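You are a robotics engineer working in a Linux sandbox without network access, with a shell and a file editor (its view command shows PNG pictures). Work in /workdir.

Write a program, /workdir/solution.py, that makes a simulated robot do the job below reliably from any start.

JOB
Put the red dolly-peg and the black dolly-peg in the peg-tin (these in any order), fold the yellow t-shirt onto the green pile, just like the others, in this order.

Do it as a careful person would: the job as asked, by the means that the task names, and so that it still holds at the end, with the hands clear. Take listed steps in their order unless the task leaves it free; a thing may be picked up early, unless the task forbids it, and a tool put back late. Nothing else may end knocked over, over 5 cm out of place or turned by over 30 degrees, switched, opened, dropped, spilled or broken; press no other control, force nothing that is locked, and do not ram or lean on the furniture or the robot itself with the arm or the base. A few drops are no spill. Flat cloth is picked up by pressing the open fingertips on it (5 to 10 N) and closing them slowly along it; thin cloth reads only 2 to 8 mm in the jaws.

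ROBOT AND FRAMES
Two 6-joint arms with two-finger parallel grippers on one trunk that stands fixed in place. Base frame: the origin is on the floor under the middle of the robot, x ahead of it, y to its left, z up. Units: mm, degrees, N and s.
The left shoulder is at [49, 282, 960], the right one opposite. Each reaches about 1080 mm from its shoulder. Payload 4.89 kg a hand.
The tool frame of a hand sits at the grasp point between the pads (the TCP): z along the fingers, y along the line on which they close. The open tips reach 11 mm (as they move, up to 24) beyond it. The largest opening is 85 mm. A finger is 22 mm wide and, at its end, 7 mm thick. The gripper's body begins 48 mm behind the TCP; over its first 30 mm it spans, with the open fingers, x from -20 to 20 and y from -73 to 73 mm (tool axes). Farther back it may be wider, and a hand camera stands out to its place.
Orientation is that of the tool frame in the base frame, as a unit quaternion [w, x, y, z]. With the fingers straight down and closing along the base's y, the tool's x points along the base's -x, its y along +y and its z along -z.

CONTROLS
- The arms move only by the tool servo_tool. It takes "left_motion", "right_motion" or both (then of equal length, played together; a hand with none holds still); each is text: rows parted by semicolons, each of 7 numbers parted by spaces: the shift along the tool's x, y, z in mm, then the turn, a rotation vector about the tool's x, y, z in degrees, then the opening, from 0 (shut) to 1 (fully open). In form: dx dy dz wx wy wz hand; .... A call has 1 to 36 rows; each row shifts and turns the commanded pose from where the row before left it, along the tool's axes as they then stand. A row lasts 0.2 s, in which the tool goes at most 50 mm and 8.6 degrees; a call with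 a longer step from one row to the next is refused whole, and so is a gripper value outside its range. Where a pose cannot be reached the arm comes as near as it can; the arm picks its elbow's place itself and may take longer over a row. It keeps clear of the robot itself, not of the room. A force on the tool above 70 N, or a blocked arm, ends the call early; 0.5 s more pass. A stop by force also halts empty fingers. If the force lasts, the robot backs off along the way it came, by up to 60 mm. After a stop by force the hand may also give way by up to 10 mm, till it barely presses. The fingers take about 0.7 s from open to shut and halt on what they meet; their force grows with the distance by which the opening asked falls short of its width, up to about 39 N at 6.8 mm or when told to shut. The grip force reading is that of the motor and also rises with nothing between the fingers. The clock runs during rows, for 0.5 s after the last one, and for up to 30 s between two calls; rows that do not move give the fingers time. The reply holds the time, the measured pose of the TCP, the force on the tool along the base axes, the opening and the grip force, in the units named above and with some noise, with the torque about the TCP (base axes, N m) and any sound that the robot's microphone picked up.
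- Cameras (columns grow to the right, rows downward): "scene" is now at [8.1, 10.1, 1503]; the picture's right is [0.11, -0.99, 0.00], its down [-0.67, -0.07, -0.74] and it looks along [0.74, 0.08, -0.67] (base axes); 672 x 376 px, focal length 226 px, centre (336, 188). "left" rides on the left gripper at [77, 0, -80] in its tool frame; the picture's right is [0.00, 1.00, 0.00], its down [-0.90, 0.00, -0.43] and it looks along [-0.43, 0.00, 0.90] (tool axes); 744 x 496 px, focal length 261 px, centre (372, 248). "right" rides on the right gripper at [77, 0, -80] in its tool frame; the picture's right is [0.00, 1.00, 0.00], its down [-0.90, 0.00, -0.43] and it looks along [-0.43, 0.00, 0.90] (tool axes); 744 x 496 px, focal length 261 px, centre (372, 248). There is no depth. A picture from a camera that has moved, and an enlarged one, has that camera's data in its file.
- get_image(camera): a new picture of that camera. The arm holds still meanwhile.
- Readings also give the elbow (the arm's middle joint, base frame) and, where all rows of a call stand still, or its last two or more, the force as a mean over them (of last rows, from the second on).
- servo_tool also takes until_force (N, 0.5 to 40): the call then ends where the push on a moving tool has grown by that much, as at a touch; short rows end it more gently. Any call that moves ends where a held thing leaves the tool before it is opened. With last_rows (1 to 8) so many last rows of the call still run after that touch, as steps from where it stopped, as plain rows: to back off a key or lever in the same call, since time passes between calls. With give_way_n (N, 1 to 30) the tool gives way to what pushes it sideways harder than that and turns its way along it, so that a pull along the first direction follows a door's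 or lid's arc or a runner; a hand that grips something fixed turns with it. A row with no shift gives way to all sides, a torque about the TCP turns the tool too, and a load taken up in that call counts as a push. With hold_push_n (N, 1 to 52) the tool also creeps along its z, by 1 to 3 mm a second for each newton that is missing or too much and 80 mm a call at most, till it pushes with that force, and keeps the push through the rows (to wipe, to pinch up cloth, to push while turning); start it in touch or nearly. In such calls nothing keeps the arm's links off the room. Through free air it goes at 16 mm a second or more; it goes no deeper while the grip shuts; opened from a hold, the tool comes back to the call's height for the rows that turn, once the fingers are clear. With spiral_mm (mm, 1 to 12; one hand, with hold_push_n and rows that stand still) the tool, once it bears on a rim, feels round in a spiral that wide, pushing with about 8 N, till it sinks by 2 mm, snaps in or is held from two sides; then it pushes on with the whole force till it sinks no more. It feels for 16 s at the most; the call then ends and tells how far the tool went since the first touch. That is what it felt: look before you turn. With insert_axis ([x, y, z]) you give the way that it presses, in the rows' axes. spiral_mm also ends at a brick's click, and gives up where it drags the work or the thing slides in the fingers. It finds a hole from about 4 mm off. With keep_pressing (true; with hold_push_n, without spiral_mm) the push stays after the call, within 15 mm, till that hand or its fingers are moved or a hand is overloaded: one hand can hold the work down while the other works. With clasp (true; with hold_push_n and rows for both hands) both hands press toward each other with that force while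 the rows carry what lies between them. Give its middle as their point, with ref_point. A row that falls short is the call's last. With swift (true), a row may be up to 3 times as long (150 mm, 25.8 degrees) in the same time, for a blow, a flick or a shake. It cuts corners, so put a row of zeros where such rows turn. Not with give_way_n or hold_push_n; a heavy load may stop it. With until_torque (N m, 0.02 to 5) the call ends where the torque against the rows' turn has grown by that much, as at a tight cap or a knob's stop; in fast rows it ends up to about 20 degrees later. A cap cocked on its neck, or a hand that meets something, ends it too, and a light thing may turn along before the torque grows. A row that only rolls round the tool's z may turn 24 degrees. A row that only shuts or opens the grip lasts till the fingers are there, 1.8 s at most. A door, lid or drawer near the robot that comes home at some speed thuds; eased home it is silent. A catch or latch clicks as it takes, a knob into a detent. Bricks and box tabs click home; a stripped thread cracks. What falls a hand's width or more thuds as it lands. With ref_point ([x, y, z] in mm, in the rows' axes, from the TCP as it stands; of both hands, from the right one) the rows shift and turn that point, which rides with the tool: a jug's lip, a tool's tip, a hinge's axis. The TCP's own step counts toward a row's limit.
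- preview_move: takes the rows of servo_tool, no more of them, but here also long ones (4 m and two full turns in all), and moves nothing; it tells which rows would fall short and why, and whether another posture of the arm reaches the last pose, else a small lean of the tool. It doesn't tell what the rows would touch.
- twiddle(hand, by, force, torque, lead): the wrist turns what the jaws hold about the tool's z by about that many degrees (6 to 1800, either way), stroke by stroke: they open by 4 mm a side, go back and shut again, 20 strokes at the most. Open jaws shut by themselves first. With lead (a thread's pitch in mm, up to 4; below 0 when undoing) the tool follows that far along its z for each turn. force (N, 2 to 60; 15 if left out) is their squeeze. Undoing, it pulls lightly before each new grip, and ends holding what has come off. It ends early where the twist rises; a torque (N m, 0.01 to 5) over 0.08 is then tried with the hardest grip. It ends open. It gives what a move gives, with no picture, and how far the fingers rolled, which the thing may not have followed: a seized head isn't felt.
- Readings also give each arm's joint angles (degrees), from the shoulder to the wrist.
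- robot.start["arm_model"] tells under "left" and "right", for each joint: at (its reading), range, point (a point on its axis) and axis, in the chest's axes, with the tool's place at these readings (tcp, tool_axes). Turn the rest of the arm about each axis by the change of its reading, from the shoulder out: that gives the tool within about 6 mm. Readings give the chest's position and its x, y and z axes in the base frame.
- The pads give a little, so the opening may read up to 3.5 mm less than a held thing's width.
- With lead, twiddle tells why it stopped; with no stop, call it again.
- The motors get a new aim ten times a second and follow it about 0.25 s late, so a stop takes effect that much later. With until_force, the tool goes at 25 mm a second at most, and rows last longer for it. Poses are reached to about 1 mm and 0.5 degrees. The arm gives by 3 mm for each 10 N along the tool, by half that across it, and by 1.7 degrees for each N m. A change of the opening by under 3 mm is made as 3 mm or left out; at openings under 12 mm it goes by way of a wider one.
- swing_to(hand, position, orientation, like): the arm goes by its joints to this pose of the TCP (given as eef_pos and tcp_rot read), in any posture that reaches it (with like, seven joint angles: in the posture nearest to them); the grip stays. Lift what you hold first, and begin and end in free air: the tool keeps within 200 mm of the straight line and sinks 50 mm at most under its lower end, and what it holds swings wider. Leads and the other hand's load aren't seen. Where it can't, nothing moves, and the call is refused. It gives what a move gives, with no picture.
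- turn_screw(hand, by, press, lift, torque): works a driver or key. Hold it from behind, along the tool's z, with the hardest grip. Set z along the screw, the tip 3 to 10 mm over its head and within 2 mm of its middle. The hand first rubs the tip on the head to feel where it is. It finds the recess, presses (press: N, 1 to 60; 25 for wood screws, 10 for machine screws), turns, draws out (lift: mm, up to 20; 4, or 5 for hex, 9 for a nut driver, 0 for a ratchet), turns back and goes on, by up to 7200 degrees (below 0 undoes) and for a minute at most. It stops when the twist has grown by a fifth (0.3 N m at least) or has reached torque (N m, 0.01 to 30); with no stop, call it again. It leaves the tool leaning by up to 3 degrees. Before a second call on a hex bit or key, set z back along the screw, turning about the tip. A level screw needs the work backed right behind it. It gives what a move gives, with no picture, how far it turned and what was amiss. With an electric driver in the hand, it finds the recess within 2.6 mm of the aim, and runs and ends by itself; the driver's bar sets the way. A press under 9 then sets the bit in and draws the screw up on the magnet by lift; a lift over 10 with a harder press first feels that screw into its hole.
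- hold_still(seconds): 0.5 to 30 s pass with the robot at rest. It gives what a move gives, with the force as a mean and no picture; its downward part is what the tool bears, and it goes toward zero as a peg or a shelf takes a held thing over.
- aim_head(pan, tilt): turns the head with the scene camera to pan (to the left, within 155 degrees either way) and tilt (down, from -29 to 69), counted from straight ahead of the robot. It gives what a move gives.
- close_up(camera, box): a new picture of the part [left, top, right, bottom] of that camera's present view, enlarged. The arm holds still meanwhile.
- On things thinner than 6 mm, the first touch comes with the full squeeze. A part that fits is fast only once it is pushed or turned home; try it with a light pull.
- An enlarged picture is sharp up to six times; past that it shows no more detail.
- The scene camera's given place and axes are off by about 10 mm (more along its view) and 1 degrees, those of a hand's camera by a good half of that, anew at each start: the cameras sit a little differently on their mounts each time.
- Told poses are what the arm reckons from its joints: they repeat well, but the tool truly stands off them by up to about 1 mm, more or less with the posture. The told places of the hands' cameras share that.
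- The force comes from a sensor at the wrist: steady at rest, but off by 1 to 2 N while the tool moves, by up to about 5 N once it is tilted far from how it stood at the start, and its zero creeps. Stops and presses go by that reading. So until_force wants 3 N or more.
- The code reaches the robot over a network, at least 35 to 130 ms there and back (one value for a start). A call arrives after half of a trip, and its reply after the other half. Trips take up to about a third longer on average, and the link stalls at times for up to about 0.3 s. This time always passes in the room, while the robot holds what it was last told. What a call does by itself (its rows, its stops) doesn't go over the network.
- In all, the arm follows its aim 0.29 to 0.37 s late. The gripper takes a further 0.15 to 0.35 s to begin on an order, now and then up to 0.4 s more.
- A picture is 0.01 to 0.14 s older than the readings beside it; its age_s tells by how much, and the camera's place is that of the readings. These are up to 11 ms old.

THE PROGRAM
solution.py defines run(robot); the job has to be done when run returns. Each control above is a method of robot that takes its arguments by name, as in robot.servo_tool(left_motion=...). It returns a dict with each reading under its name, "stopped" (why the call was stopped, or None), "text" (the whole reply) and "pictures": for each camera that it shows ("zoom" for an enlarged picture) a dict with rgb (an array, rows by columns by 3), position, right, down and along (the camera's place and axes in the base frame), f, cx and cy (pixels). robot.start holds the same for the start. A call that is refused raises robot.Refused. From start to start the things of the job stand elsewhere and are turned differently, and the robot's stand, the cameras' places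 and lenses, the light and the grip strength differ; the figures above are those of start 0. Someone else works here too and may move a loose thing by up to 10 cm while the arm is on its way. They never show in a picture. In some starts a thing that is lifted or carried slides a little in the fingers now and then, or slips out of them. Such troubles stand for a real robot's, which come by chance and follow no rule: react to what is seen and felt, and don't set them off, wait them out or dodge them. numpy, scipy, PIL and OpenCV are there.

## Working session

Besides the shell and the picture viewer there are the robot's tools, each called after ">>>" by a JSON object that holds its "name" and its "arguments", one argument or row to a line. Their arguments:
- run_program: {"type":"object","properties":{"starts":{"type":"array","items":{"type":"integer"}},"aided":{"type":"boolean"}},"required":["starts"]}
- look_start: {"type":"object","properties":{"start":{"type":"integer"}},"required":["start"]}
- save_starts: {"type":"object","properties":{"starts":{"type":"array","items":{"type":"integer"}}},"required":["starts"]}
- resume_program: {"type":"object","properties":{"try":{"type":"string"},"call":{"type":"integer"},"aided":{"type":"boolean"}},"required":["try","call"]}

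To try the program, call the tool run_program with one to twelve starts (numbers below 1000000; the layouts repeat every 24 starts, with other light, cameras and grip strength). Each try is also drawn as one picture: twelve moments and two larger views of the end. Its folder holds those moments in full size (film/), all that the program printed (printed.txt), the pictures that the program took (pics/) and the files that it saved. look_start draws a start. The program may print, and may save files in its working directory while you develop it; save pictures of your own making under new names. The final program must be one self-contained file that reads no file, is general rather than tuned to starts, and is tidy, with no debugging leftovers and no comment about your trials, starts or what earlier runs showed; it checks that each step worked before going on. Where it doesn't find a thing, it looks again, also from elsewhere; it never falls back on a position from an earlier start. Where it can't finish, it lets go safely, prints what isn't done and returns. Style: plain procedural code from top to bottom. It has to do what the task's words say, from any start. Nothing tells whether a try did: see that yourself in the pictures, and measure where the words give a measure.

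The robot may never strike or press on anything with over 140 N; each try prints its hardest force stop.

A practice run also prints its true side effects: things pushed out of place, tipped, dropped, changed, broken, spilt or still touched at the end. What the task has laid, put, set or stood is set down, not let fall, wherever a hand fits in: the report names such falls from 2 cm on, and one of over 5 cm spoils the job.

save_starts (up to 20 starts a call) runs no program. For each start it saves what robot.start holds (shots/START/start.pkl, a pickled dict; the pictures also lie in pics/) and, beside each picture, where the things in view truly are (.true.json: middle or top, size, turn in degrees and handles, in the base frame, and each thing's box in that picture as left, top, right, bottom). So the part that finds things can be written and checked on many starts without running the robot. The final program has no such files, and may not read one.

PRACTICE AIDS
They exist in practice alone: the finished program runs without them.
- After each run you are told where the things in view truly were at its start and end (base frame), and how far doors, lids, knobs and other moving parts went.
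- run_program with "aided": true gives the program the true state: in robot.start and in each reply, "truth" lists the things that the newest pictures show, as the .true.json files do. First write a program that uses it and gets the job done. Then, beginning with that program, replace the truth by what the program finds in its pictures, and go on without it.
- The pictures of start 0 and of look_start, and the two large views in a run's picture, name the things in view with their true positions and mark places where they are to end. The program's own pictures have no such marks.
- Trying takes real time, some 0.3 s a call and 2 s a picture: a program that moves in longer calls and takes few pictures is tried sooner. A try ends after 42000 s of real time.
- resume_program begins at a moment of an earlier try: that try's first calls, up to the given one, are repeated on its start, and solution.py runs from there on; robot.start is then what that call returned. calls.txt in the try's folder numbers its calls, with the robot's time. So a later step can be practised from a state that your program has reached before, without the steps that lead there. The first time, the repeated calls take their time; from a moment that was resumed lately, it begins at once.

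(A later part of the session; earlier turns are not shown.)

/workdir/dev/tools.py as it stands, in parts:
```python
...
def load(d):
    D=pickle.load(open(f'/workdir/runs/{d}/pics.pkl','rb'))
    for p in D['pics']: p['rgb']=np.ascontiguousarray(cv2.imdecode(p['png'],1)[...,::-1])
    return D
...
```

View /workdir/start0/pics/000_scene.png

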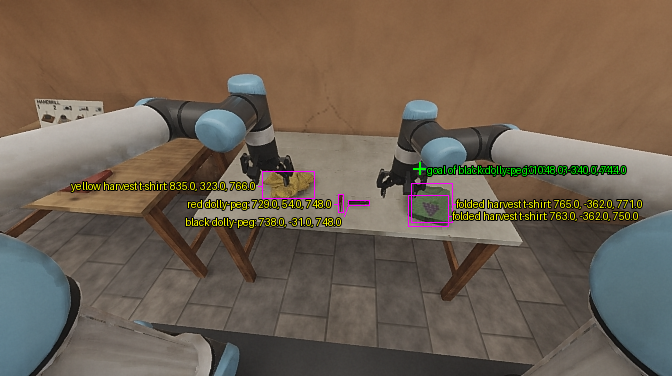

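```bash
cd /workdir; ls runs/003_start0 runs/003_start0/pics runs/003_start0/film; cat runs/003_start0/printed.txt | head -60; cat dev/e1.py
```

```text
runs/003_start0:
calls.txt
film
film.png
pics
printed.txt
solution.py

runs/003_start0/film:
00_0s.png
01_0s.png
02_3s.png
03_3s.png
04_3s.png
05_3s.png
06_8s.png
07_8s.png
08_8s.png
09_8s.png
10_9s.png
11_9s.png

runs/003_start0/pics:
000_left.json
000_left.png
000_right.json
000_right.png
000_scene.json
000_scene.png
002_scene.json
002_scene.png
003_zoom.json
003_zoom.png
004_zoom.json
004_zoom.png
006_left.json
006_left.png
007_right.json
007_right.png
[{'name': 'red dolly-peg', 'centre': [729.0, 54.0, 748.0], 'size': [100.0, 16.0, 16.0], 'yaw': 180.0, 'tilt': 0, 'foot_top_z': [740.0, 756.0]}, {'name': 'peg tin', 'top': [1048.0, -340.0, 744.0], 'size': [164.0, 94.0], 'yaw': -94.0}, {'name': 'black dolly-peg', 'centre': [738.0, -31.0, 748.0], 'size': [100.0, 16.0, 16.0], 'yaw': 94.0, 'tilt': 0, 'foot_top_z': [740.0, 756.0]}, {'name': 'yellow harvest t-shirt', 'centre': [835.0, 323.0, 766.0], 'corners': [[903.0, 207.0, 747.0], [900.0, 418.0, 748.0], [739.0, 390.0, 745.0], [747.0, 273.0, 763.0]], 'top_z': 813.0, 'own_corners': [[850.0, 312.0, 741.0], [835.0, 377.0, 741.0], [825.0, 418.0, 745.0], [876.0, 233.0, 741.0]], 'lies_open': 0.24, 'neck': [869.0, 433.0, 741.0]}, {'name': 'folded harvest t-shirt', 'centre': [765.0, -362.0, 771.0], 'size': [189.0, 229.0, 21.0], 'yaw': -101.0, 'tilt': 0, 'foot_top_z': [761.0, 782.0]}, {'name': 'folded harvest t-shirt', 'centre': [763.0, -362.0, 750.0], 'size': [189.0, 229.0, 21.0], 'yaw': -104.0, 'tilt': 0, 'foot_top_z': [738.0, 762.0]}]
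t=3.1 real 10.4 rows 12 ('left', [649.2, 620.1, 1099.9], [650.0, 620.0, 1100.0], [0.1, -0.4, 0.0], 85.1) ('right', [650.5, -620.9, 1099.9], [650.0, -620.0, 1100.0], [-1.0, -0.3, -0.1], 85.1) 
clock: 3.1
left_eef_pos: [649.2, 620.1, 1099.9]
left_tcp_rot: [0.0, 0.001, 1.0, -0.001]
left_force: [0.1, -0.4, 0.0]
left_torque: [0.06, 0.01, 0.0]
left_grip_width: 85.1
left_finger_force: 0.0
left_joint angles: [-31.2, 16.0, 0.0, 77.9, 93.8, 89.9, -31.3]
left_elbow: [164.0, 475.1, 1369.0]
right_eef_pos: [650.5, -620.9, 1099.9]
right_tcp_rot: [0.0, 0.0, 1.0, 0.002]
right_force: [-1.0, -0.3, -0.1]
right_torque: [0.04, -0.12, -0.01]
right_grip_width: 85.1
right_finger_force: 0.0
right_joint angles: [-31.2, 16.2, 0.0, 77.6, 93.7, 89.9, -31.2]
right_elbow: [165.0, -475.0, 1368.1]
left joints allow a turn about the tool's z of: [140.0, -200.0]
right joints allow a turn about the tool's z of: [200.0, -140.0]
chest position: [0.1, 0.1, 960.1]
chest axes: [[1.0, 0.0, 0.0001], [0.0, 1.0, 0.0], [-0.0001, 0.0, 1.0]]
head pan, tilt: [6.1, 42.2]
dict_keys(['stopped', 'text', 'clock', 'left_eef_pos', 'left_tcp_rot', 'left_force', 'left_torque', 'left_grip_width', 'left_finger_force', 'left_joint angles', 'left_elbow', 'right_eef_pos', 'right_tcp_rot', 'right_force', 'right_torque', 'right_grip_width', 'right_finger_force', 'right_joint angles', 'right_elbow', "left joints allow a turn about the tool's z of", "right joints allow a turn about the tool's z of", 'chest position', 'chest axes', 'head pan, tilt', 'truth', 'pictures']) dict_keys([])
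   TRUTH {'name': 'yellow harvest t-shirt', 'centre': [835.0, 323.0, 766.0], 'corners': [[903.0, 207.0, 747.0], [900.0, 418.0, 748.0], [739.0, 390.0, 745.0], [747.0, 273.0, 763.0]], 'top_z': 813.0, 'own_corners': [[850.0, 312.0, 741.0], [835.0, 377.0, 741.0], [825.0, 418.0, 745.0], [876.0, 233.0, 741.0]], 'lies_open': 0.24, 'neck': [869.0, 433.0, 741.0]}
pic 1.2116303443908691
   TRUTH {'name': 'yellow harvest t-shirt', 'centre': [835.0, 323.0, 766.0], 'corners': [[903.0, 207.0, 747.0], [900.0, 418.0, 748.0], [739.0, 390.0, 745.0], [747.0, 273.0, 763.0]], 'top_z': 813.0, 'own_corners': [[850.0, 312.0, 741.0], [835.0, 377.0, 741.0], [825.0, 418.0, 745.0], [876.0, 233.0, 741.0]], 'lies_open': 0.24, 'neck': [869.0, 433.0, 741.0]}
   TRUTH {'name': 'yellow harvest t-shirt', 'centre': [835.0, 323.0, 766.0], 'corners': [[903.0, 207.0, 747.0], [900.0, 418.0, 748.0], [739.0, 390.0, 745.0], [747.0, 273.0, 763.0]], 'top_z': 813.0, 'own_corners': [[850.0, 312.0, 741.0], [835.0, 377.0, 741.0], [825.0, 418.0, 745.0], [876.0, 233.0, 741.0]], 'lies_open': 0.24, 'neck': [869.0, 433.0, 741.0]}
t=5.5 real 8.4 rows 8 ('left', [801.0, 323.3, 999.5], [800.0, 323.0, 1000.0], [-1.4, -0.7, 0.8], 85.1) ('right', [729.7, -361.1, 948.3], [730.0, -362.0, 950.0], [-0.4, 0.7, 0.7], 85.1) 
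   TRUTH {'name': 'yellow harvest t-shirt', 'centre': [835.0, 323.0, 766.0], 'corners': [[903.0, 207.0, 747.0], [900.0, 418.0, 748.0], [739.0, 390.0, 745.0], [747.0, 273.0, 763.0]], 'top_z': 813.0, 'own_corners': [[850.0, 312.0, 741.0], [835.0, 377.0, 741.0], [825.0, 418.0, 745.0], [876.0, 233.0, 741.0]], 'lies_open': 0.24, 'neck': [869.0, 433.0, 741.0]}
   TRUTH {'name': 'yellow harvest t-shirt', 'centre': [835.0, 323.0, 766.0], 'corners': [[903.0, 207.0, 747.0], [900.0, 418.0, 748.0], [739.0, 390.0, 745.0], [747.0, 273.0, 763.0]], 'top_z': 813.0, 'own_corners': [[850.0, 312.0, 741.0], [835.0, 377.0, 741.0], [825.0, 418.0, 745.0], [876.0, 233.0, 741.0]], 'lies_open': 0.24, 'neck': [869.0, 433.0, 741.0]}
clock: 8.2
left_eef_pos: [801.0, 323.8, 999.6]
left_tcp_rot: [-0.129, -0.001, 0.992, 0.001]
left_force: [-1.0, -0.3, 0.5]
left_mean force: [-0.97, -0.02, 0.5]
left_torque: [0.03, -0.11, -0.03]
left_grip_width: 85.1
left_finger_force: 0.0
left_joint angles: [-2.7, 46.6, 0.0, 42.4, 74.2, 90.7, -2.5]
left_elbow: [369.0, 428.0, 1252.0]
right_eef_pos: [729.7, -361.5, 948.6]
right_tcp_rot: [-0.129, 0.001, 0.992, -0.001]
right_force: [-0.3, 0.9, 0.8]
right_mean force: [-0.47, 0.76, 1.02]
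right_torque: [-0.11, -0.1, 0.01]
right_grip_width: 85.1
right_finger_force: 0.1
right_joint angles: [-5.9, 35.3, 0.0, 69.3, 89.9, 91.6, -5.6]
right_elbow: [305.1, -438.2, 1307.1]
chest position: [0.1, 0.1, 960.1]
chest axes: [[1.0, 0.0, 0.0], [0.0, 1.0, 0.0], [0.0, 0.0, 1.0]]
head pan, tilt: [6.1, 42.2]
[1048, -340, 800] 0 right hand would fall short: row 1 (row 1: joint 3 at its end (1 is at the shoulder); short by 101.0 mm and 4.0 degrees; no clear posture reaches the last pose from here)
[1048, -340, 800] 20 every row is in reach
[1048, -340, 800] 35 every row is in reach
[1100, -369, 780] 0 right hand would fall short: row 1 (row 1: joint 3 at its end (1 is at the shoulder); short by 168.0 mm and 6.0 degrees; no clear posture reaches the last pose from here)
[1100, -369, 780] 20 right hand would fall short: row 1 (row 1: joint 3 at its end (1 is at the shoulder); short by 63.0 mm and 5.0 degrees; no clear posture reaches the last pose from here)
[1100, -369, 780] 35 every row is in reach
def run(robot):
    begin(robot)
    print(robot.start.get('truth'))
    r = go(robot, left=([650, 620, 1100], down(0, 0), 1), right=([650, -620, 1100], down(0, 0), 1))
    print(r['text']); print(r.keys(), r['pictures'].keys())
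    t = time.time(); p = shot(robot, 'scene'); print('pic', time.time() - t)
    shot(robot, 'scene', [240, 120, 480, 255])
    shot(robot, 'scene', [390, 150, 502, 235])
    r = go(robot, left=([800, 323, 1000], down(0, -15), 1), right=([730, -362, 950], down(0, -15), 1))
    shot(robot, 'left'); shot(robot, 'right')
    r = note(robot.hold_still(seconds=2)); print(r['text'])
    for P in ([1048, -340, 800], [1100, -369, 780], [1110, -560, 780], [1000, 0, 750], [1050, 0, 750], [1100, 0, 750], [1150, -400, 780]):
        for pit in (0, 20, 35):
            rr = robot.preview_move(right_motion=rows_of(*pose('right'), [(np.array(P, float), down(0, pit), 1)]))
            print(P, pit, rr['text'][:400])
    print(rr.keys())
```

View /workdir/runs/003_start0/film.png

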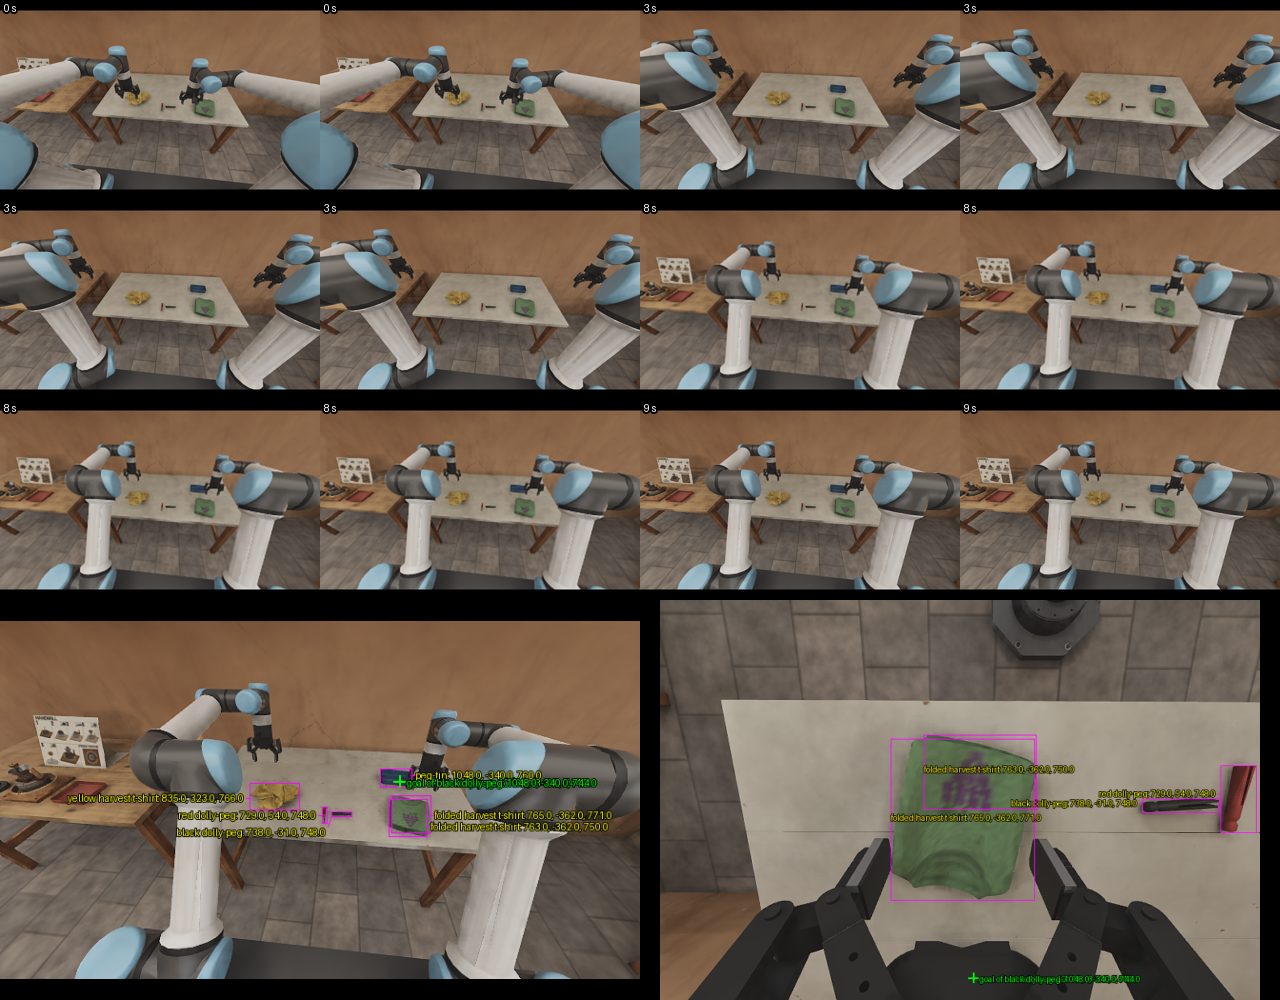

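```bash
cd /workdir; ls runs/004_start0 runs/004_start0/pics runs/004_start0/film; cat runs/004_start0/printed.txt | cut -c1-420 | head -60; cat dev/e2.py; ls v
```

```text
runs/004_start0:
calls.txt
film
film.png
pics
printed.txt
solution.py

runs/004_start0/film:
00_0s.png
01_0s.png
02_11s.png
03_11s.png
04_17s.png
05_17s.png
06_17s.png
07_17s.png
08_17s.png
09_17s.png
10_19s.png
11_19s.png

runs/004_start0/pics:
000_left.json
000_left.png
000_right.json
000_right.png
000_scene.json
000_scene.png
003_left.json
003_left.png
006_left.json
006_left.png
010_scene.json
010_scene.png
011_scene.json
011_scene.png
012_zoom.json
012_zoom.png
014_zoom.json
014_zoom.png
016_zoom.json
016_zoom.png
t=3.3 real 10.3 rows 9 ('left', [834.5, 324.2, 880.7], [835.0, 323.0, 880.0], [-0.4, 0.1, 0.1], 50.7) ('right', [600.3, -499.7, 1100.5], [600.0, -500.0, 1100.0], [-0.2, 0.2, 0.1], 85.1) 
t=4.8 real 22.2 rows 4 ('left', [834.6, 322.4, 786.1], [835.0, 323.0, 785.0], [-1.1, -0.2, 2.4], 51.2) 
   TRUTH {'centre': [836, 322, 758], 'top_z': 798, 'own_corners': [[853, 313, 741], [835, 377, 741], [824, 417, 745], [876, 233, 741]], 'lies_open': 0.25, 'neck': [868, 435, 742]} []
t=10.7 real 206.0 still ('left', [834.6, 322.6, 785.6], [-0.6, -0.3, 2.8], 6.4, 12.4) 
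   TRUTH {'centre': [836, 322, 758], 'top_z': 799, 'own_corners': [[854, 313, 741], [835, 377, 741], [824, 415, 747], [876, 233, 741]], 'lies_open': 0.24, 'neck': [868, 434, 742]} []
t=15.2 real 101.6 rows 14 ('left', [720.3, 150.5, 1247.7], [720.0, 150.0, 1250.0], [-0.1, 0.1, 0.7], 6.4) 
[-0.06, 0.15, 0.83] 6.4
   TRUTH {'centre': [728, 145, 1125], 'top_z': 1244, 'own_corners': [[721, 129, 972], [728, 164, 970], [745, 174, 1043], [749, 79, 1091]], 'lies_open': 0.14, 'neck': [760, 215, 1105]} []
   TRUTH {'centre': [728, 145, 1125], 'top_z': 1244, 'own_corners': [[719, 128, 972], [727, 163, 970], [744, 174, 1043], [748, 78, 1091]], 'lies_open': 0.14, 'neck': [760, 214, 1105]} []
t=18.4 real 33.7 rows 12 ('left', [718.5, 151.1, 1276.3], [720.0, 150.0, 1350.0], [-0.6, -0.1, -0.8], 5.9) 
   TRUTH {'centre': [727, 149, 1153], 'top_z': 1273, 'own_corners': [[724, 133, 1000], [718, 167, 998], [731, 184, 1071], [770, 97, 1118]], 'lies_open': 0.14, 'neck': [729, 225, 1133]} []
t=19.4 real 20.2 rows 4 ('left', [717.6, 150.8, 1278.0], [720.0, 150.0, 1350.0], [-0.6, -0.2, 0.2], 5.9) 
   TRUTH {'centre': [726, 149, 1154], 'top_z': 1275, 'own_corners': [[724, 132, 1002], [719, 167, 1000], [732, 181, 1073], [767, 95, 1119]], 'lies_open': 0.14, 'neck': [729, 222, 1134]} []
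def run(robot):
    begin(robot)
    go(robot, left=([835, 323, 880], down(0, 0), 0.6), right=([600, -500, 1100], down(0, 0), 1))
    go(robot, left=([835, 323, 785], down(0, 0), 0.6), step=25)
    shot(robot, 'left')
    still(robot, left=[0, 0])
    shot(robot, 'left')
    go(robot, left=[([800, 323, 1000], down(0, 0), 0), ([720, 150, 1250], down(0, 0), 0)], step=40)
    r = note(robot.hold_still(seconds=1)); print(r['left_mean force'], r['left_grip_width'])
    shot(robot, 'scene')
    zoom(robot, [[720, 400, 1300], [720, -100, 700]])
    go(robot, left=([720, 150, 1350], down(90, 0), 0), step=40)
    zoom(robot, [[720, 400, 1400], [720, -100, 700]])
    go(robot, left=([720, 150, 1350], down(0, 0), 0), step=40)
    zoom(robot, [[720, 400, 1400], [720, -100, 700]])
a.png
b.png
cal5.pkl
```

View /workdir/runs/004_start0/film.png

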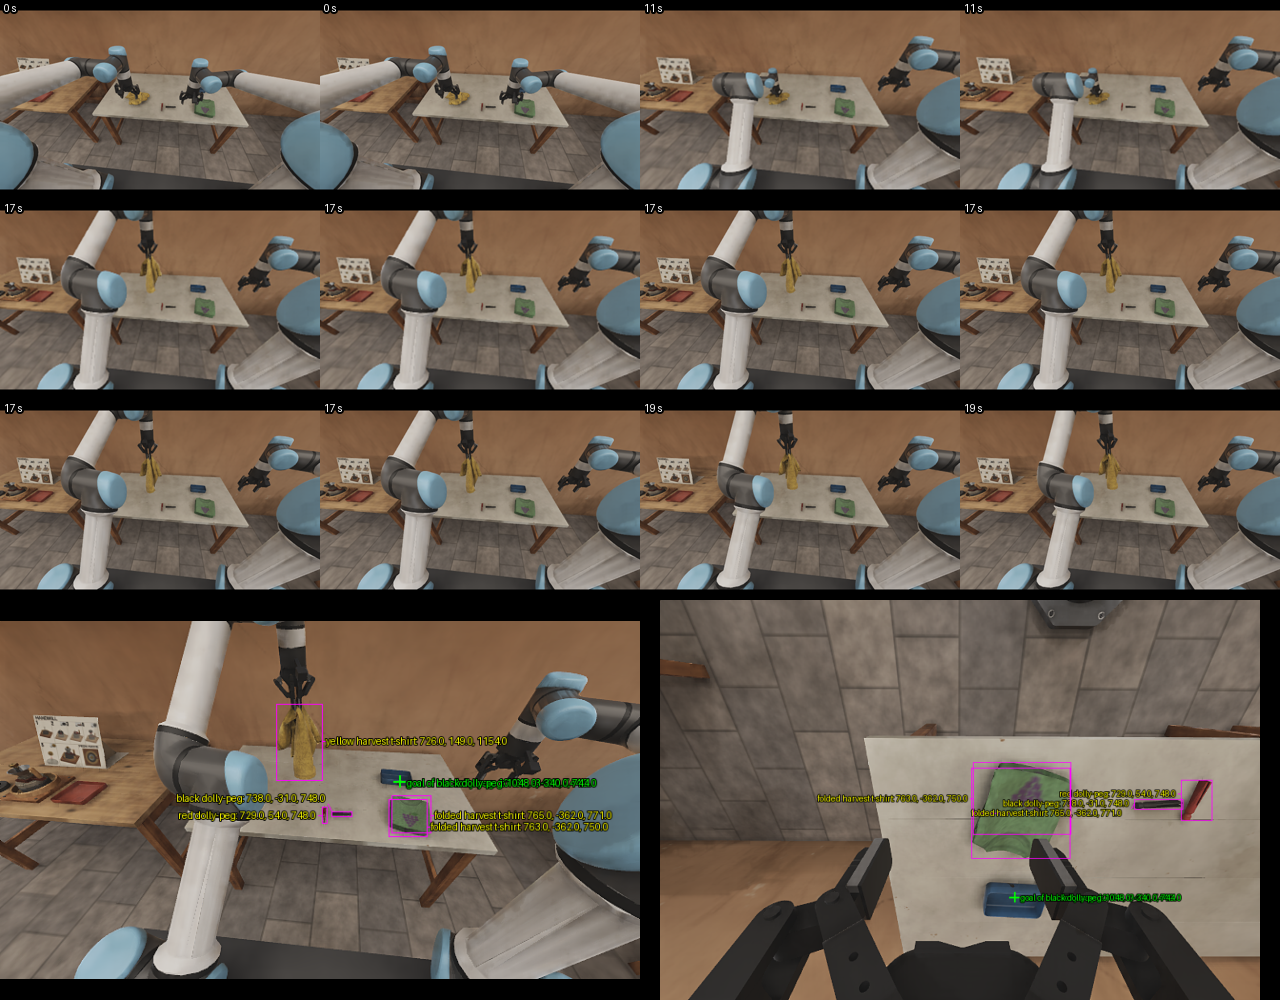

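```bash
cd /workdir; python3 mont.py v/a.png 2 1 runs/003_start0/pics/006_left.png runs/003_start0/pics/007_right.png runs/004_start0/pics/012_zoom.png runs/004_start0/pics/014_zoom.png; cat mont.py
```

```text
import sys,cv2,numpy as np
def mont(files,out,cols,scale=1.0,labels=True):
    ims=[cv2.imread(f) if isinstance(f,str) else f for f in files]
    ims=[cv2.resize(i,None,fx=scale,fy=scale,interpolation=cv2.INTER_AREA if scale<1 else cv2.INTER_CUBIC) for i in ims]
    h=max(i.shape[0] for i in ims);w=max(i.shape[1] for i in ims)
    rows=(len(ims)+cols-1)//cols
    M=np.zeros((rows*h,cols*w,3),np.uint8)
    for k,i in enumerate(ims):
        r,c=divmod(k,cols);M[r*h:r*h+i.shape[0],c*w:c*w+i.shape[1]]=i
        if labels and isinstance(files[k],str): cv2.putText(M,files[k][-34:],(c*w+3,r*h+12),0,0.4,(255,255,255),1)
    cv2.imwrite(out,M)
if __name__=='__main__':
    mont(sys.argv[4:],sys.argv[1],int(sys.argv[2]),float(sys.argv[3]))
```

View /workdir/v/a.png

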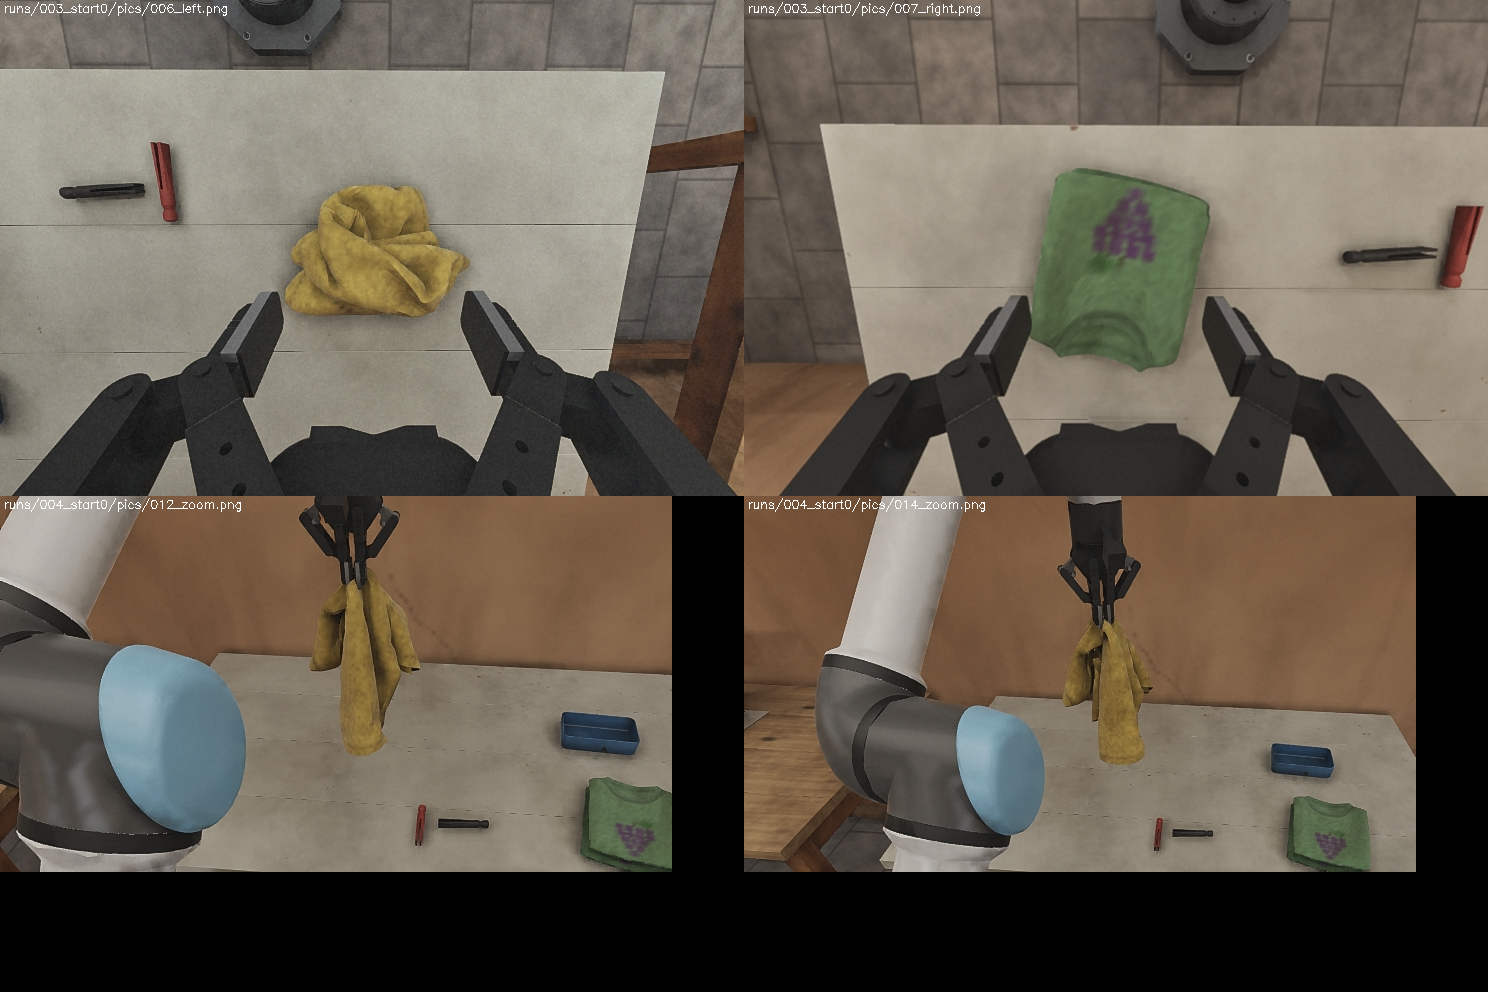

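```bash
cd /workdir; cat > dev/t_lay.py <<'E'
import json,numpy as np
for s in range(24):
    T=json.load(open(f'shots/{s}/pics/000_scene.true.json'))['things']
    g=lambda n:[t for t in T if n in t['name']]
    p=g('folded')[0]; y=g('yellow')[0]; tin=g('tin')
    c=np.array(p['centre'][:2]); a=np.radians(p['yaw']+90); u=np.array([np.cos(a),np.sin(a)]); v=np.array([-u[1],u[0]])
    B=np.array([60,420])
    d=lambda q:int(np.linalg.norm(q-B))
    print(s,'pile',c,'hd',p['yaw']+90,'Lreach nearL',d(c-105*u+75*v),'midL',d(c+80*v),'farL',d(c+95*u+75*v),'| heap',y['centre'][:2],'neckdir',int(np.degrees(np.arctan2(*(np.array(y['neck'][:2])-y['centre'][:2])[::-1]))),'tin',tin[0]['top'][:2] if tin else None, y['lies_open'], y['top_z'])
E
python3 dev/t_lay.py; grep -h edges runs/006*/log.txt | cut -c1-60
```

```text
0 pile [ 765. -362.] hd -11.0 Lreach nearL 923 midL 1006 farL 1089 | heap [835.0, 323.0] neckdir 72 tin [1048.0, -340.0] 0.24 813.0
1 pile [ 785. -456.] hd 15.0 Lreach nearL 1027 midL 1064 farL 1114 | heap [828.0, 282.0] neckdir 108 tin [1100.0, -369.0] 0.24 813.0
2 pile [ 800. -304.] hd 3.0 Lreach nearL 909 midL 977 farL 1051 | heap [783.0, 381.0] neckdir 77 tin [1078.0, -333.0] 0.24 813.0
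3 pile [ 778. -295.] hd -5.0 Lreach nearL 884 midL 963 farL 1044 | heap [795.0, 479.0] neckdir 90 tin [1072.0, -287.0] 0.24 813.0
4 pile [ 795. -330.] hd -1.0 Lreach nearL 922 midL 995 farL 1071 | heap [794.0, 374.0] neckdir 86 tin [1008.0, -269.0] 0.24 813.0
5 pile [ 849. -488.] hd 19.0 Lreach nearL 1096 midL 1129 farL 1174 | heap [763.0, 218.0] neckdir 67 tin [1092.0, -479.0] 0.24 813.0
6 pile [ 799. -431.] hd -24.0 Lreach nearL 1000 midL 1095 farL 1186 | heap [833.0, 268.0] neckdir 77 tin [1082.0, -405.0] 0.23 813.0
7 pile [ 846. -330.] hd -12.0 Lreach nearL 957 midL 1046 farL 1133 | heap [862.0, 300.0] neckdir 91 tin [1079.0, -347.0] 0.24 813.0
   edges (np.float64(588.0), np.float64(-705.0), np.float64(
   edges (np.float64(590.0), np.float64(-805.0), np.float64(
   edges (np.float64(590.0), np.float64(-705.0), np.float64(
   edges (np.float64(590.0), np.float64(-950.0), np.float64(
   edges (np.float64(590.0), np.float64(-500.0), np.float64(
   edges (np.float64(590.0), np.float64(-605.0), np.float64(
   edges (np.float64(590.0), np.float64(-705.0), np.float64(
   edges (np.float64(638.0), np.float64(-660.0), np.float64(
   edges (np.float64(590.0), np.float64(-610.0), np.float64(
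   edges (np.float64(590.0), np.float64(-605.0), np.float64(
   edges (np.float64(590.0), np.float64(-805.0), np.float64(
   edges (np.float64(590.0), np.float64(-1005.0), np.float64Traceback (most recent call last):
  File "/workdir/dev/t_lay.py", line 5, in <module>
    p=g('folded')[0]; y=g('yellow')[0]; tin=g('tin')
      ~~~~~~~~~~~^^^
IndexError: list index out of range
```

```bash
cd /workdir; sed -i "s#T=json.load(open(f'shots/{s}/pics/000_scene.true.json'))\['things'\]#T=sum([json.load(open(f'shots/{s}/pics/000_{c}.true.json'))['things'] for c in ('scene','left','right')],[])#; s#    p=g('folded')\[0\]; y#    if not g('folded') or not g('yellow'): print(s,'?'); continue\n    p=g('folded')[0]; y#" dev/t_lay.py; python3 dev/t_lay.py | tail -16;  grep edges runs/006*/log.txt | sed 's/np.float64//g' | cut -c1-200
```

```text
8 ?
9 ?
10 pile [ 784. -365.] hd -30.0 Lreach nearL 946 midL 1046 farL 1140 | heap [888.0, 307.0] neckdir 88 tin [1075.0, -369.0] 0.24 813.0
11 pile [ 761. -395.] hd 2.0 Lreach nearL 951 midL 1013 farL 1082 | heap [851.0, 279.0] neckdir 74 tin [1030.0, -445.0] 0.24 813.0
12 pile [ 825. -400.] hd 18.0 Lreach nearL 1011 midL 1049 farL 1099 | heap [869.0, 300.0] neckdir 85 tin [1106.0, -352.0] 0.24 813.0
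13 pile [ 785. -525.] hd 23.0 Lreach nearL 1095 midL 1113 farL 1147 | heap [834.0, 125.0] neckdir 66 tin [1038.0, -514.0] 0.24 813.0
14 pile [ 810. -376.] hd 9.0 Lreach nearL 973 midL 1028 farL 1091 | heap [846.0, 325.0] neckdir 103 tin [1071.0, -335.0] 0.24 813.0
15 ?
16 pile [ 793. -290.] hd 21.0 Lreach nearL 910 midL 948 farL 999 | heap [842.0, 359.0] neckdir 94 tin [1043.0, -223.0] 0.24 813.0
17 ?
18 pile [ 760. -511.] hd 2.0 Lreach nearL 1044 midL 1100 farL 1164 | heap [835.0, 294.0] neckdir 105 tin [1066.0, -349.0] 0.24 813.0
19 pile [ 761. -195.] hd 8.0 Lreach nearL 807 midL 873 farL 945 | heap [817.0, 544.0] neckdir 89 tin [1030.0, -147.0] 0.24 813.0
20 pile [ 846. -184.] hd -16.0 Lreach nearL 866 midL 964 farL 1057 | heap [786.0, 458.0] neckdir 110 tin None 0.24 813.0
21 pile [ 790. -252.] hd 25.0 Lreach nearL 885 midL 918 farL 966 | heap [817.0, 314.0] neckdir 90 tin [1082.0, -327.0] 0.24 813.0
22 ?
23 pile [ 780. -223.] hd 26.0 Lreach nearL 858 midL 891 farL 939 | heap [817.0, 475.0] neckdir 103 tin [1066.0, -192.0] 0.24 813.0
runs/006_start0/log.txt:   edges ((588.0), (-705.0), (705.0)) tin [1051.6, -340.6, 87.3, 163.3, 93.9, 36.3] pile [756.1, -356.9, -11.8, 198.2, 170.8, 39.8]
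runs/006_start1/log.txt:   edges ((590.0), (-805.0), (605.0)) tin [1108.5, -371.1, 85.5, 163.8, 95.1, 35.5] pile [777.6, -456.8, 13.5, 201.9, 168.1, 39.3]
runs/006_start12/log.txt:   edges ((590.0), (-705.0), (700.0)) tin [1112.3, -355.1, -68.1, 162.9, 95.6, 35.4] pile [815.2, -400.2, 16.4, 201.7, 168.1, 39.3]
runs/006_start13/log.txt:   edges ((590.0), (-950.0), (450.0)) tin [1043.6, -516.9, 52.5, 164.1, 92.6, 34.3] pile [774.7, -524.3, 19.4, 201.8, 165.5, 39.6]
runs/006_start19/log.txt:   edges ((590.0), (-500.0), (900.0)) tin [1034.9, -148.2, -73.9, 163.5, 95.4, 36.6] pile [750.2, -192.9, 8.0, 200.5, 170.0, 39.7]
runs/006_start20/log.txt:   edges ((590.0), (-605.0), (800.0)) tin [1075.0, -257.6, 89.2, 163.7, 95.2, 35.7] pile [839.3, -179.4, -18.5, 199.1, 170.0, 39.6]
runs/006_start21/log.txt:   edges ((590.0), (-705.0), (705.0)) tin [1085.8, -328.9, 62.5, 163.9, 82.4, 39.5] pile [780.5, -254.9, 23.5, 201.7, 168.8, 39.5]
runs/006_start22/log.txt:   edges ((638.0), (-660.0), (750.0)) tin [1079.1, -195.1, 266.1, 164.4, 94.3, 36.3] pile [850.9, -238.9, -8.0, 198.3, 170.5, 39.6]
runs/006_start23/log.txt:   edges ((590.0), (-610.0), (805.0)) tin [1074.6, -193.6, -56.0, 163.7, 95.4, 36.1] pile [772.1, -225.8, 25.1, 201.8, 169.5, 39.7]
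runs/006_start3/log.txt:   edges ((590.0), (-605.0), (800.0)) tin [1080.3, -290.9, 89.2, 163.3, 95.3, 36.9] pile [769.5, -292.8, -5.3, 199.9, 170.5, 39.8]
runs/006_start5/log.txt:   edges ((590.0), (-805.0), (600.0)) tin [1095.9, -482.2, 251.7, 162.8, 95.1, 34.4] pile [838.6, -489.0, 15.8, 201.5, 167.4, 39.2]
runs/006_start9/log.txt:   edges ((590.0), (-1005.0), (400.0)) tin [1065.2, -564.7, -75.3, 163.3, 95.6, 35.9] pile [820.6, -710.4, -12.2, 201.1, 169.9, 36.9]
```

```bash
cd /workdir; python3 - <<'E'
import pickle,numpy as np
for s in range(24):
    d=pickle.load(open(f'shots/{s}/start.pkl','rb'))
    print(s,d['left_eef_pos'],d['right_eef_pos'],d['head pan, tilt'],d['chest position'])
E
cat runs/006_start22/printed.txt | head; grep -c . runs/006_start22/log.txt; sed -n 1,60p runs/006_start0/log.txt | cut -c1-220
```

```text
0 [500.9, 251.3, 1065.2] [541.4, -146.0, 1005.9] [6.1, 42.2] [0.1, 0.1, 960.1]
1 [572.3, 184.2, 1081.5] [596.4, -309.9, 1097.1] [1.6, 41.3] [-0.1, -0.1, 959.9]
2 [563.0, 344.9, 1027.9] [605.1, -184.3, 1035.7] [8.2, 42.3] [-0.1, 0.1, 960.1]
3 [616.4, 476.9, 1101.0] [548.5, -115.5, 1032.1] [12.1, 42.7] [-0.0, -0.1, 960.2]
4 [642.1, 328.0, 1090.8] [548.9, -113.5, 1044.2] [6.9, 40.6] [-0.0, 0.1, 959.9]
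5 [533.2, 172.9, 1010.5] [565.5, -264.4, 1013.9] [4.0, 38.9] [0.0, -0.1, 960.1]
6 [500.0, 252.7, 1097.8] [613.3, -322.1, 1051.0] [4.2, 41.7] [0.1, -0.0, 960.0]
7 [588.9, 334.5, 1046.3] [660.5, -235.4, 1078.5] [6.5, 42.9] [-0.1, -0.0, 960.0]
8 [603.0, 254.1, 1075.8] [525.1, -196.6, 1104.4] [1.0, 41.5] [-0.1, -0.0, 960.1]
9 [679.6, 156.7, 1001.8] [561.2, -362.4, 1049.6] [-10.7, 41.7] [-0.0, -0.1, 960.0]
10 [500.6, 252.2, 1075.3] [582.9, -243.4, 996.4] [3.8, 42.9] [-0.1, -0.1, 960.0]
11 [584.4, 194.0, 1091.3] [507.8, -235.6, 1079.1] [-0.5, 41.6] [-0.1, -0.0, 960.0]
12 [540.4, 342.3, 1047.7] [588.7, -198.5, 1088.0] [3.9, 39.2] [0.0, -0.0, 960.0]
13 [543.7, 134.9, 1088.1] [552.6, -379.2, 1036.4] [-4.9, 41.2] [-0.1, 0.2, 960.0]
14 [651.3, 406.7, 996.3] [600.5, -191.4, 1104.7] [8.2, 44.6] [-0.0, -0.0, 959.9]
15 [663.5, 417.5, 1035.9] [584.6, -123.0, 1081.7] [4.8, 41.6] [0.0, 0.0, 960.0]
16 [561.3, 435.0, 1102.2] [674.2, -163.7, 1002.5] [13.3, 42.5] [0.0, -0.1, 960.0]
17 [577.3, 224.5, 1075.4] [533.5, -172.1, 1048.9] [-4.4, 36.8] [-0.0, -0.1, 960.1]
18 [606.9, 229.0, 1067.8] [667.9, -242.6, 1059.3] [6.5, 44.7] [-0.0, 0.1, 960.0]
19 [549.6, 544.1, 1030.9] [558.1, -51.7, 1052.1] [11.9, 41.8] [-0.0, -0.0, 959.9]
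20 [452.8, 402.6, 1104.0] [614.4, -128.9, 1029.9] [2.3, 37.4] [-0.2, -0.0, 959.8]
21 [660.5, 432.5, 1077.4] [601.8, -200.8, 1047.1] [7.7, 42.6] [0.0, -0.1, 959.9]
22 [589.6, 465.7, 1022.6] [551.7, -97.3, 1087.9] [11.0, 41.1] [0.0, -0.1, 960.1]
23 [525.7, 348.8, 1060.7] [544.4, -136.1, 1055.5] [15.5, 42.9] [0.1, 0.4, 960.1]
left over []
real 360
72
#2 t=3.2 real 6 rows 7 {'swift': True} l [538.9, 610.2, 1129.9] F[-0.6, -0.7, 0.7] w85.1 g0 r [539.8, -609.8, 1130.5] F[-0.4, -0.1, 0.2] w85.1 g0 
#3 get_image scene 
#4 close_up scene 
#5 t=5.6 real 5 rows 7 {'swift': True} l [679.5, 227.6, 1079.9] F[-1.0, -0.1, 0.6] w85.1 g0 r [679.6, -212.4, 1080.0] F[-0.5, 0.5, 0.9] w85.1 g0 
#6 t=6.7 real 2 rows 0 {'seconds': 0.5} l [680.4, 227.7, 1080.3] F[-1.0, 0.2, 0.7] w85.1 g0 r [679.5, -212.3, 1079.9] F[-0.5, 0.7, 0.6] w85.1 g0 
#7 get_image left 
#8 get_image right 
#9 t=8.3 real 5 rows 4 {'swift': True} l [659.7, 207.4, 1000.1] F[-1.1, -0.5, 1.2] w85.1 g0 r [660.1, -192.4, 999.9] F[-0.4, 0.1, 1.3] w85.1 g0 
#10 t=9.3 real 3 rows 0 {'seconds': 0.5} l [659.8, 207.5, 1000.2] F[-0.8, -0.1, 1.1] w85.1 g0 r [660.3, -192.5, 1000.1] F[-0.1, 0.0, 1.0] w85.1 g0 
#11 get_image left 
#12 get_image right 
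#13 t=11.5 real 5 rows 7 {'swift': True} l [720.2, 207.9, 1000.5] F[-0.5, 0.0, 0.6] w85.1 g0 r [719.7, -192.5, 999.7] F[0.3, 0.4, 0.5] w85.1 g0 
#14 t=12.6 real 2 rows 0 {'seconds': 0.5} l [720.1, 207.9, 1000.6] F[-0.3, 0.0, 0.5] w85.1 g0 r [719.6, -192.5, 999.8] F[0.6, 0.2, 0.5] w85.1 g0 
#15 get_image left 
#16 get_image right 
#17 t=14.2 real 5 rows 4 {'swift': True} l [659.4, 177.9, 909.8] F[0.5, -0.1, 1.4] w85.1 g0 r [659.5, -163.2, 910.5] F[0.1, -0.1, 0.7] w85.1 g0 
#18 t=15.3 real 3 rows 0 {'seconds': 0.5} l [659.6, 177.9, 910.0] F[-0.1, -0.1, 1.3] w85.1 g0 r [659.7, -163.2, 910.5] F[0.2, -0.1, 0.6] w85.1 g0 
#19 get_image left 
#20 get_image right 
#21 t=22.1 real 13 rows 7 {'swift': True} l [538.7, 609.9, 1129.7] F[-0.4, 0.2, 0.7] w85.1 g0 r [539.9, -609.9, 1130.2] F[-0.3, 0.3, 0.3] w85.1 g0 
#22 close_up scene 
   edges (np.float64(588.0), np.float64(-705.0), np.float64(705.0)) tin [1051.6, -340.6, 87.3, 163.3, 93.9, 36.3] pile [756.1, -356.9, -11.8, 198.2, 170.8, 39.8]
#23 close_up scene 
#24 close_up scene 
#25 t=26.3 real 8 rows 13 {'swift': True} r [728.0, 54.9, 840.7] F[0.4, -0.1, 0.8] w59.9 g0 
#26 get_image right 
#27 t=28.1 real 4 rows 5  r [727.3, 54.6, 780.0] F[-0.3, -0.2, 0.5] w31.1 g0 
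#28 t=29.6 real 4 rows 4 {'until_force': 6.0} r [727.6, 54.4, 765.7] F[0.0, 0.2, 0.6] w31.1 g0 
#29 t=32.0 real 7 rows 6  r [727.5, 54.3, 766.8] F[0.3, 0.5, 0.3] w16.0 g39 
#30 t=33.5 real 5 rows 4  r [727.1, 54.2, 835.2] F[-0.1, 0.5, 0.5] w16.0 g39 
#31 t=36.8 real 14 rows 12  r [828.5, -354.6, 870.4] F[-0.9, 0.1, 1.0] w16.0 g38 
#32 get_image right 
#33 t=39.4 real 9 rows 9  r [1057.6, -334.4, 824.0] F[-0.7, -0.6, 0.5] w16.0 g39 
#34 t=42.1 real 10 rows 10 {'until_force': 4.0} r [1057.3, -334.7, 780.0] F[-0.8, -0.4, 0.8] w16.0 g39 
#35 t=44.2 real 5 rows 5  r [1057.2, -334.7, 780.0] F[-0.9, -0.3, 0.7] w27.7 g0 
#36 t=46.4 real 5 rows 8  r [997.5, -339.5, 888.8] F[-0.5, 1.0, 0.2] w27.7 g0 
#37 t=48.7 real 7 rows 7 {'swift': True} r [902.3, -351.8, 940.7] F[0.0, 0.5, 0.7] w84.8 g0 
#38 get_image right 
#39 close_up right 
#40 t=50.9 real 6 rows 7 {'swift': True} r [539.6, -609.7, 1130.3] F[-0.4, 0.0, -0.2] w84.8 g0 
#41 close_up scene 
#42 close_up scene 
#43 t=54.5 real 8 rows 12 {'swift': True} r [734.8, -31.6, 841.3] F[-0.3, -0.3, -0.1] w59.9 g0 
#44 get_image right 
#45 t=56.3 real 4 rows 5  r [738.3, -32.3, 780.4] F[-0.3, 0.8, 0.9] w30.8 g0 
#46 t=57.7 real 4 rows 4 {'until_force': 6.0} r [738.7, -32.1, 766.6] F[0.1, 1.0, 0.8] w30.8 g0 
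#47 t=60.0 real 8 rows 6  r [738.7, -32.1, 767.2] F[-0.1, 0.8, 0.8] w16.0 g39 
#48 t=61.5 real 6 rows 4  r [738.8, -32.2, 835.9] F[-0.7, 0.6, 0.5] w16.0 g39 
#49 t=64.3 real 11 rows 10  r [818.6, -366.9, 870.5] F[0.2, 0.8, 0.2] w16.0 g38 
#50 get_image right 
#51 t=67.0 real 12 rows 9  r [1047.6, -350.6, 823.6] F[-0.5, -0.1, 0.6] w16.0 g39 
#52 t=69.6 real 11 rows 10 {'until_force': 4.0} r [1048.5, -349.9, 784.8] F[-0.7, -0.2, 1.9] w16.0 g39 stopped in row 10 (right hand): the force on the tool changed by as much as was asked; the
#53 t=71.7 real 8 rows 5  r [1047.5, -349.9, 785.9] F[-0.6, 0.0, 0.6] w27.7 g0 
#54 t=74.0 real 5 rows 8  r [986.9, -355.8, 888.9] F[-1.1, -0.4, 0.6] w27.7 g0 
#55 t=76.2 real 6 rows 8 {'swift': True} r [901.3, -353.5, 939.3] F[-0.7, 0.1, 0.8] w84.8 g0 
#56 get_image right 
#57 close_up right 
#58 t=78.6 real 6 rows 7 {'swift': True} r [538.3, -610.3, 1129.9] F[-0.2, 0.4, 0.8] w84.8 g0 
```

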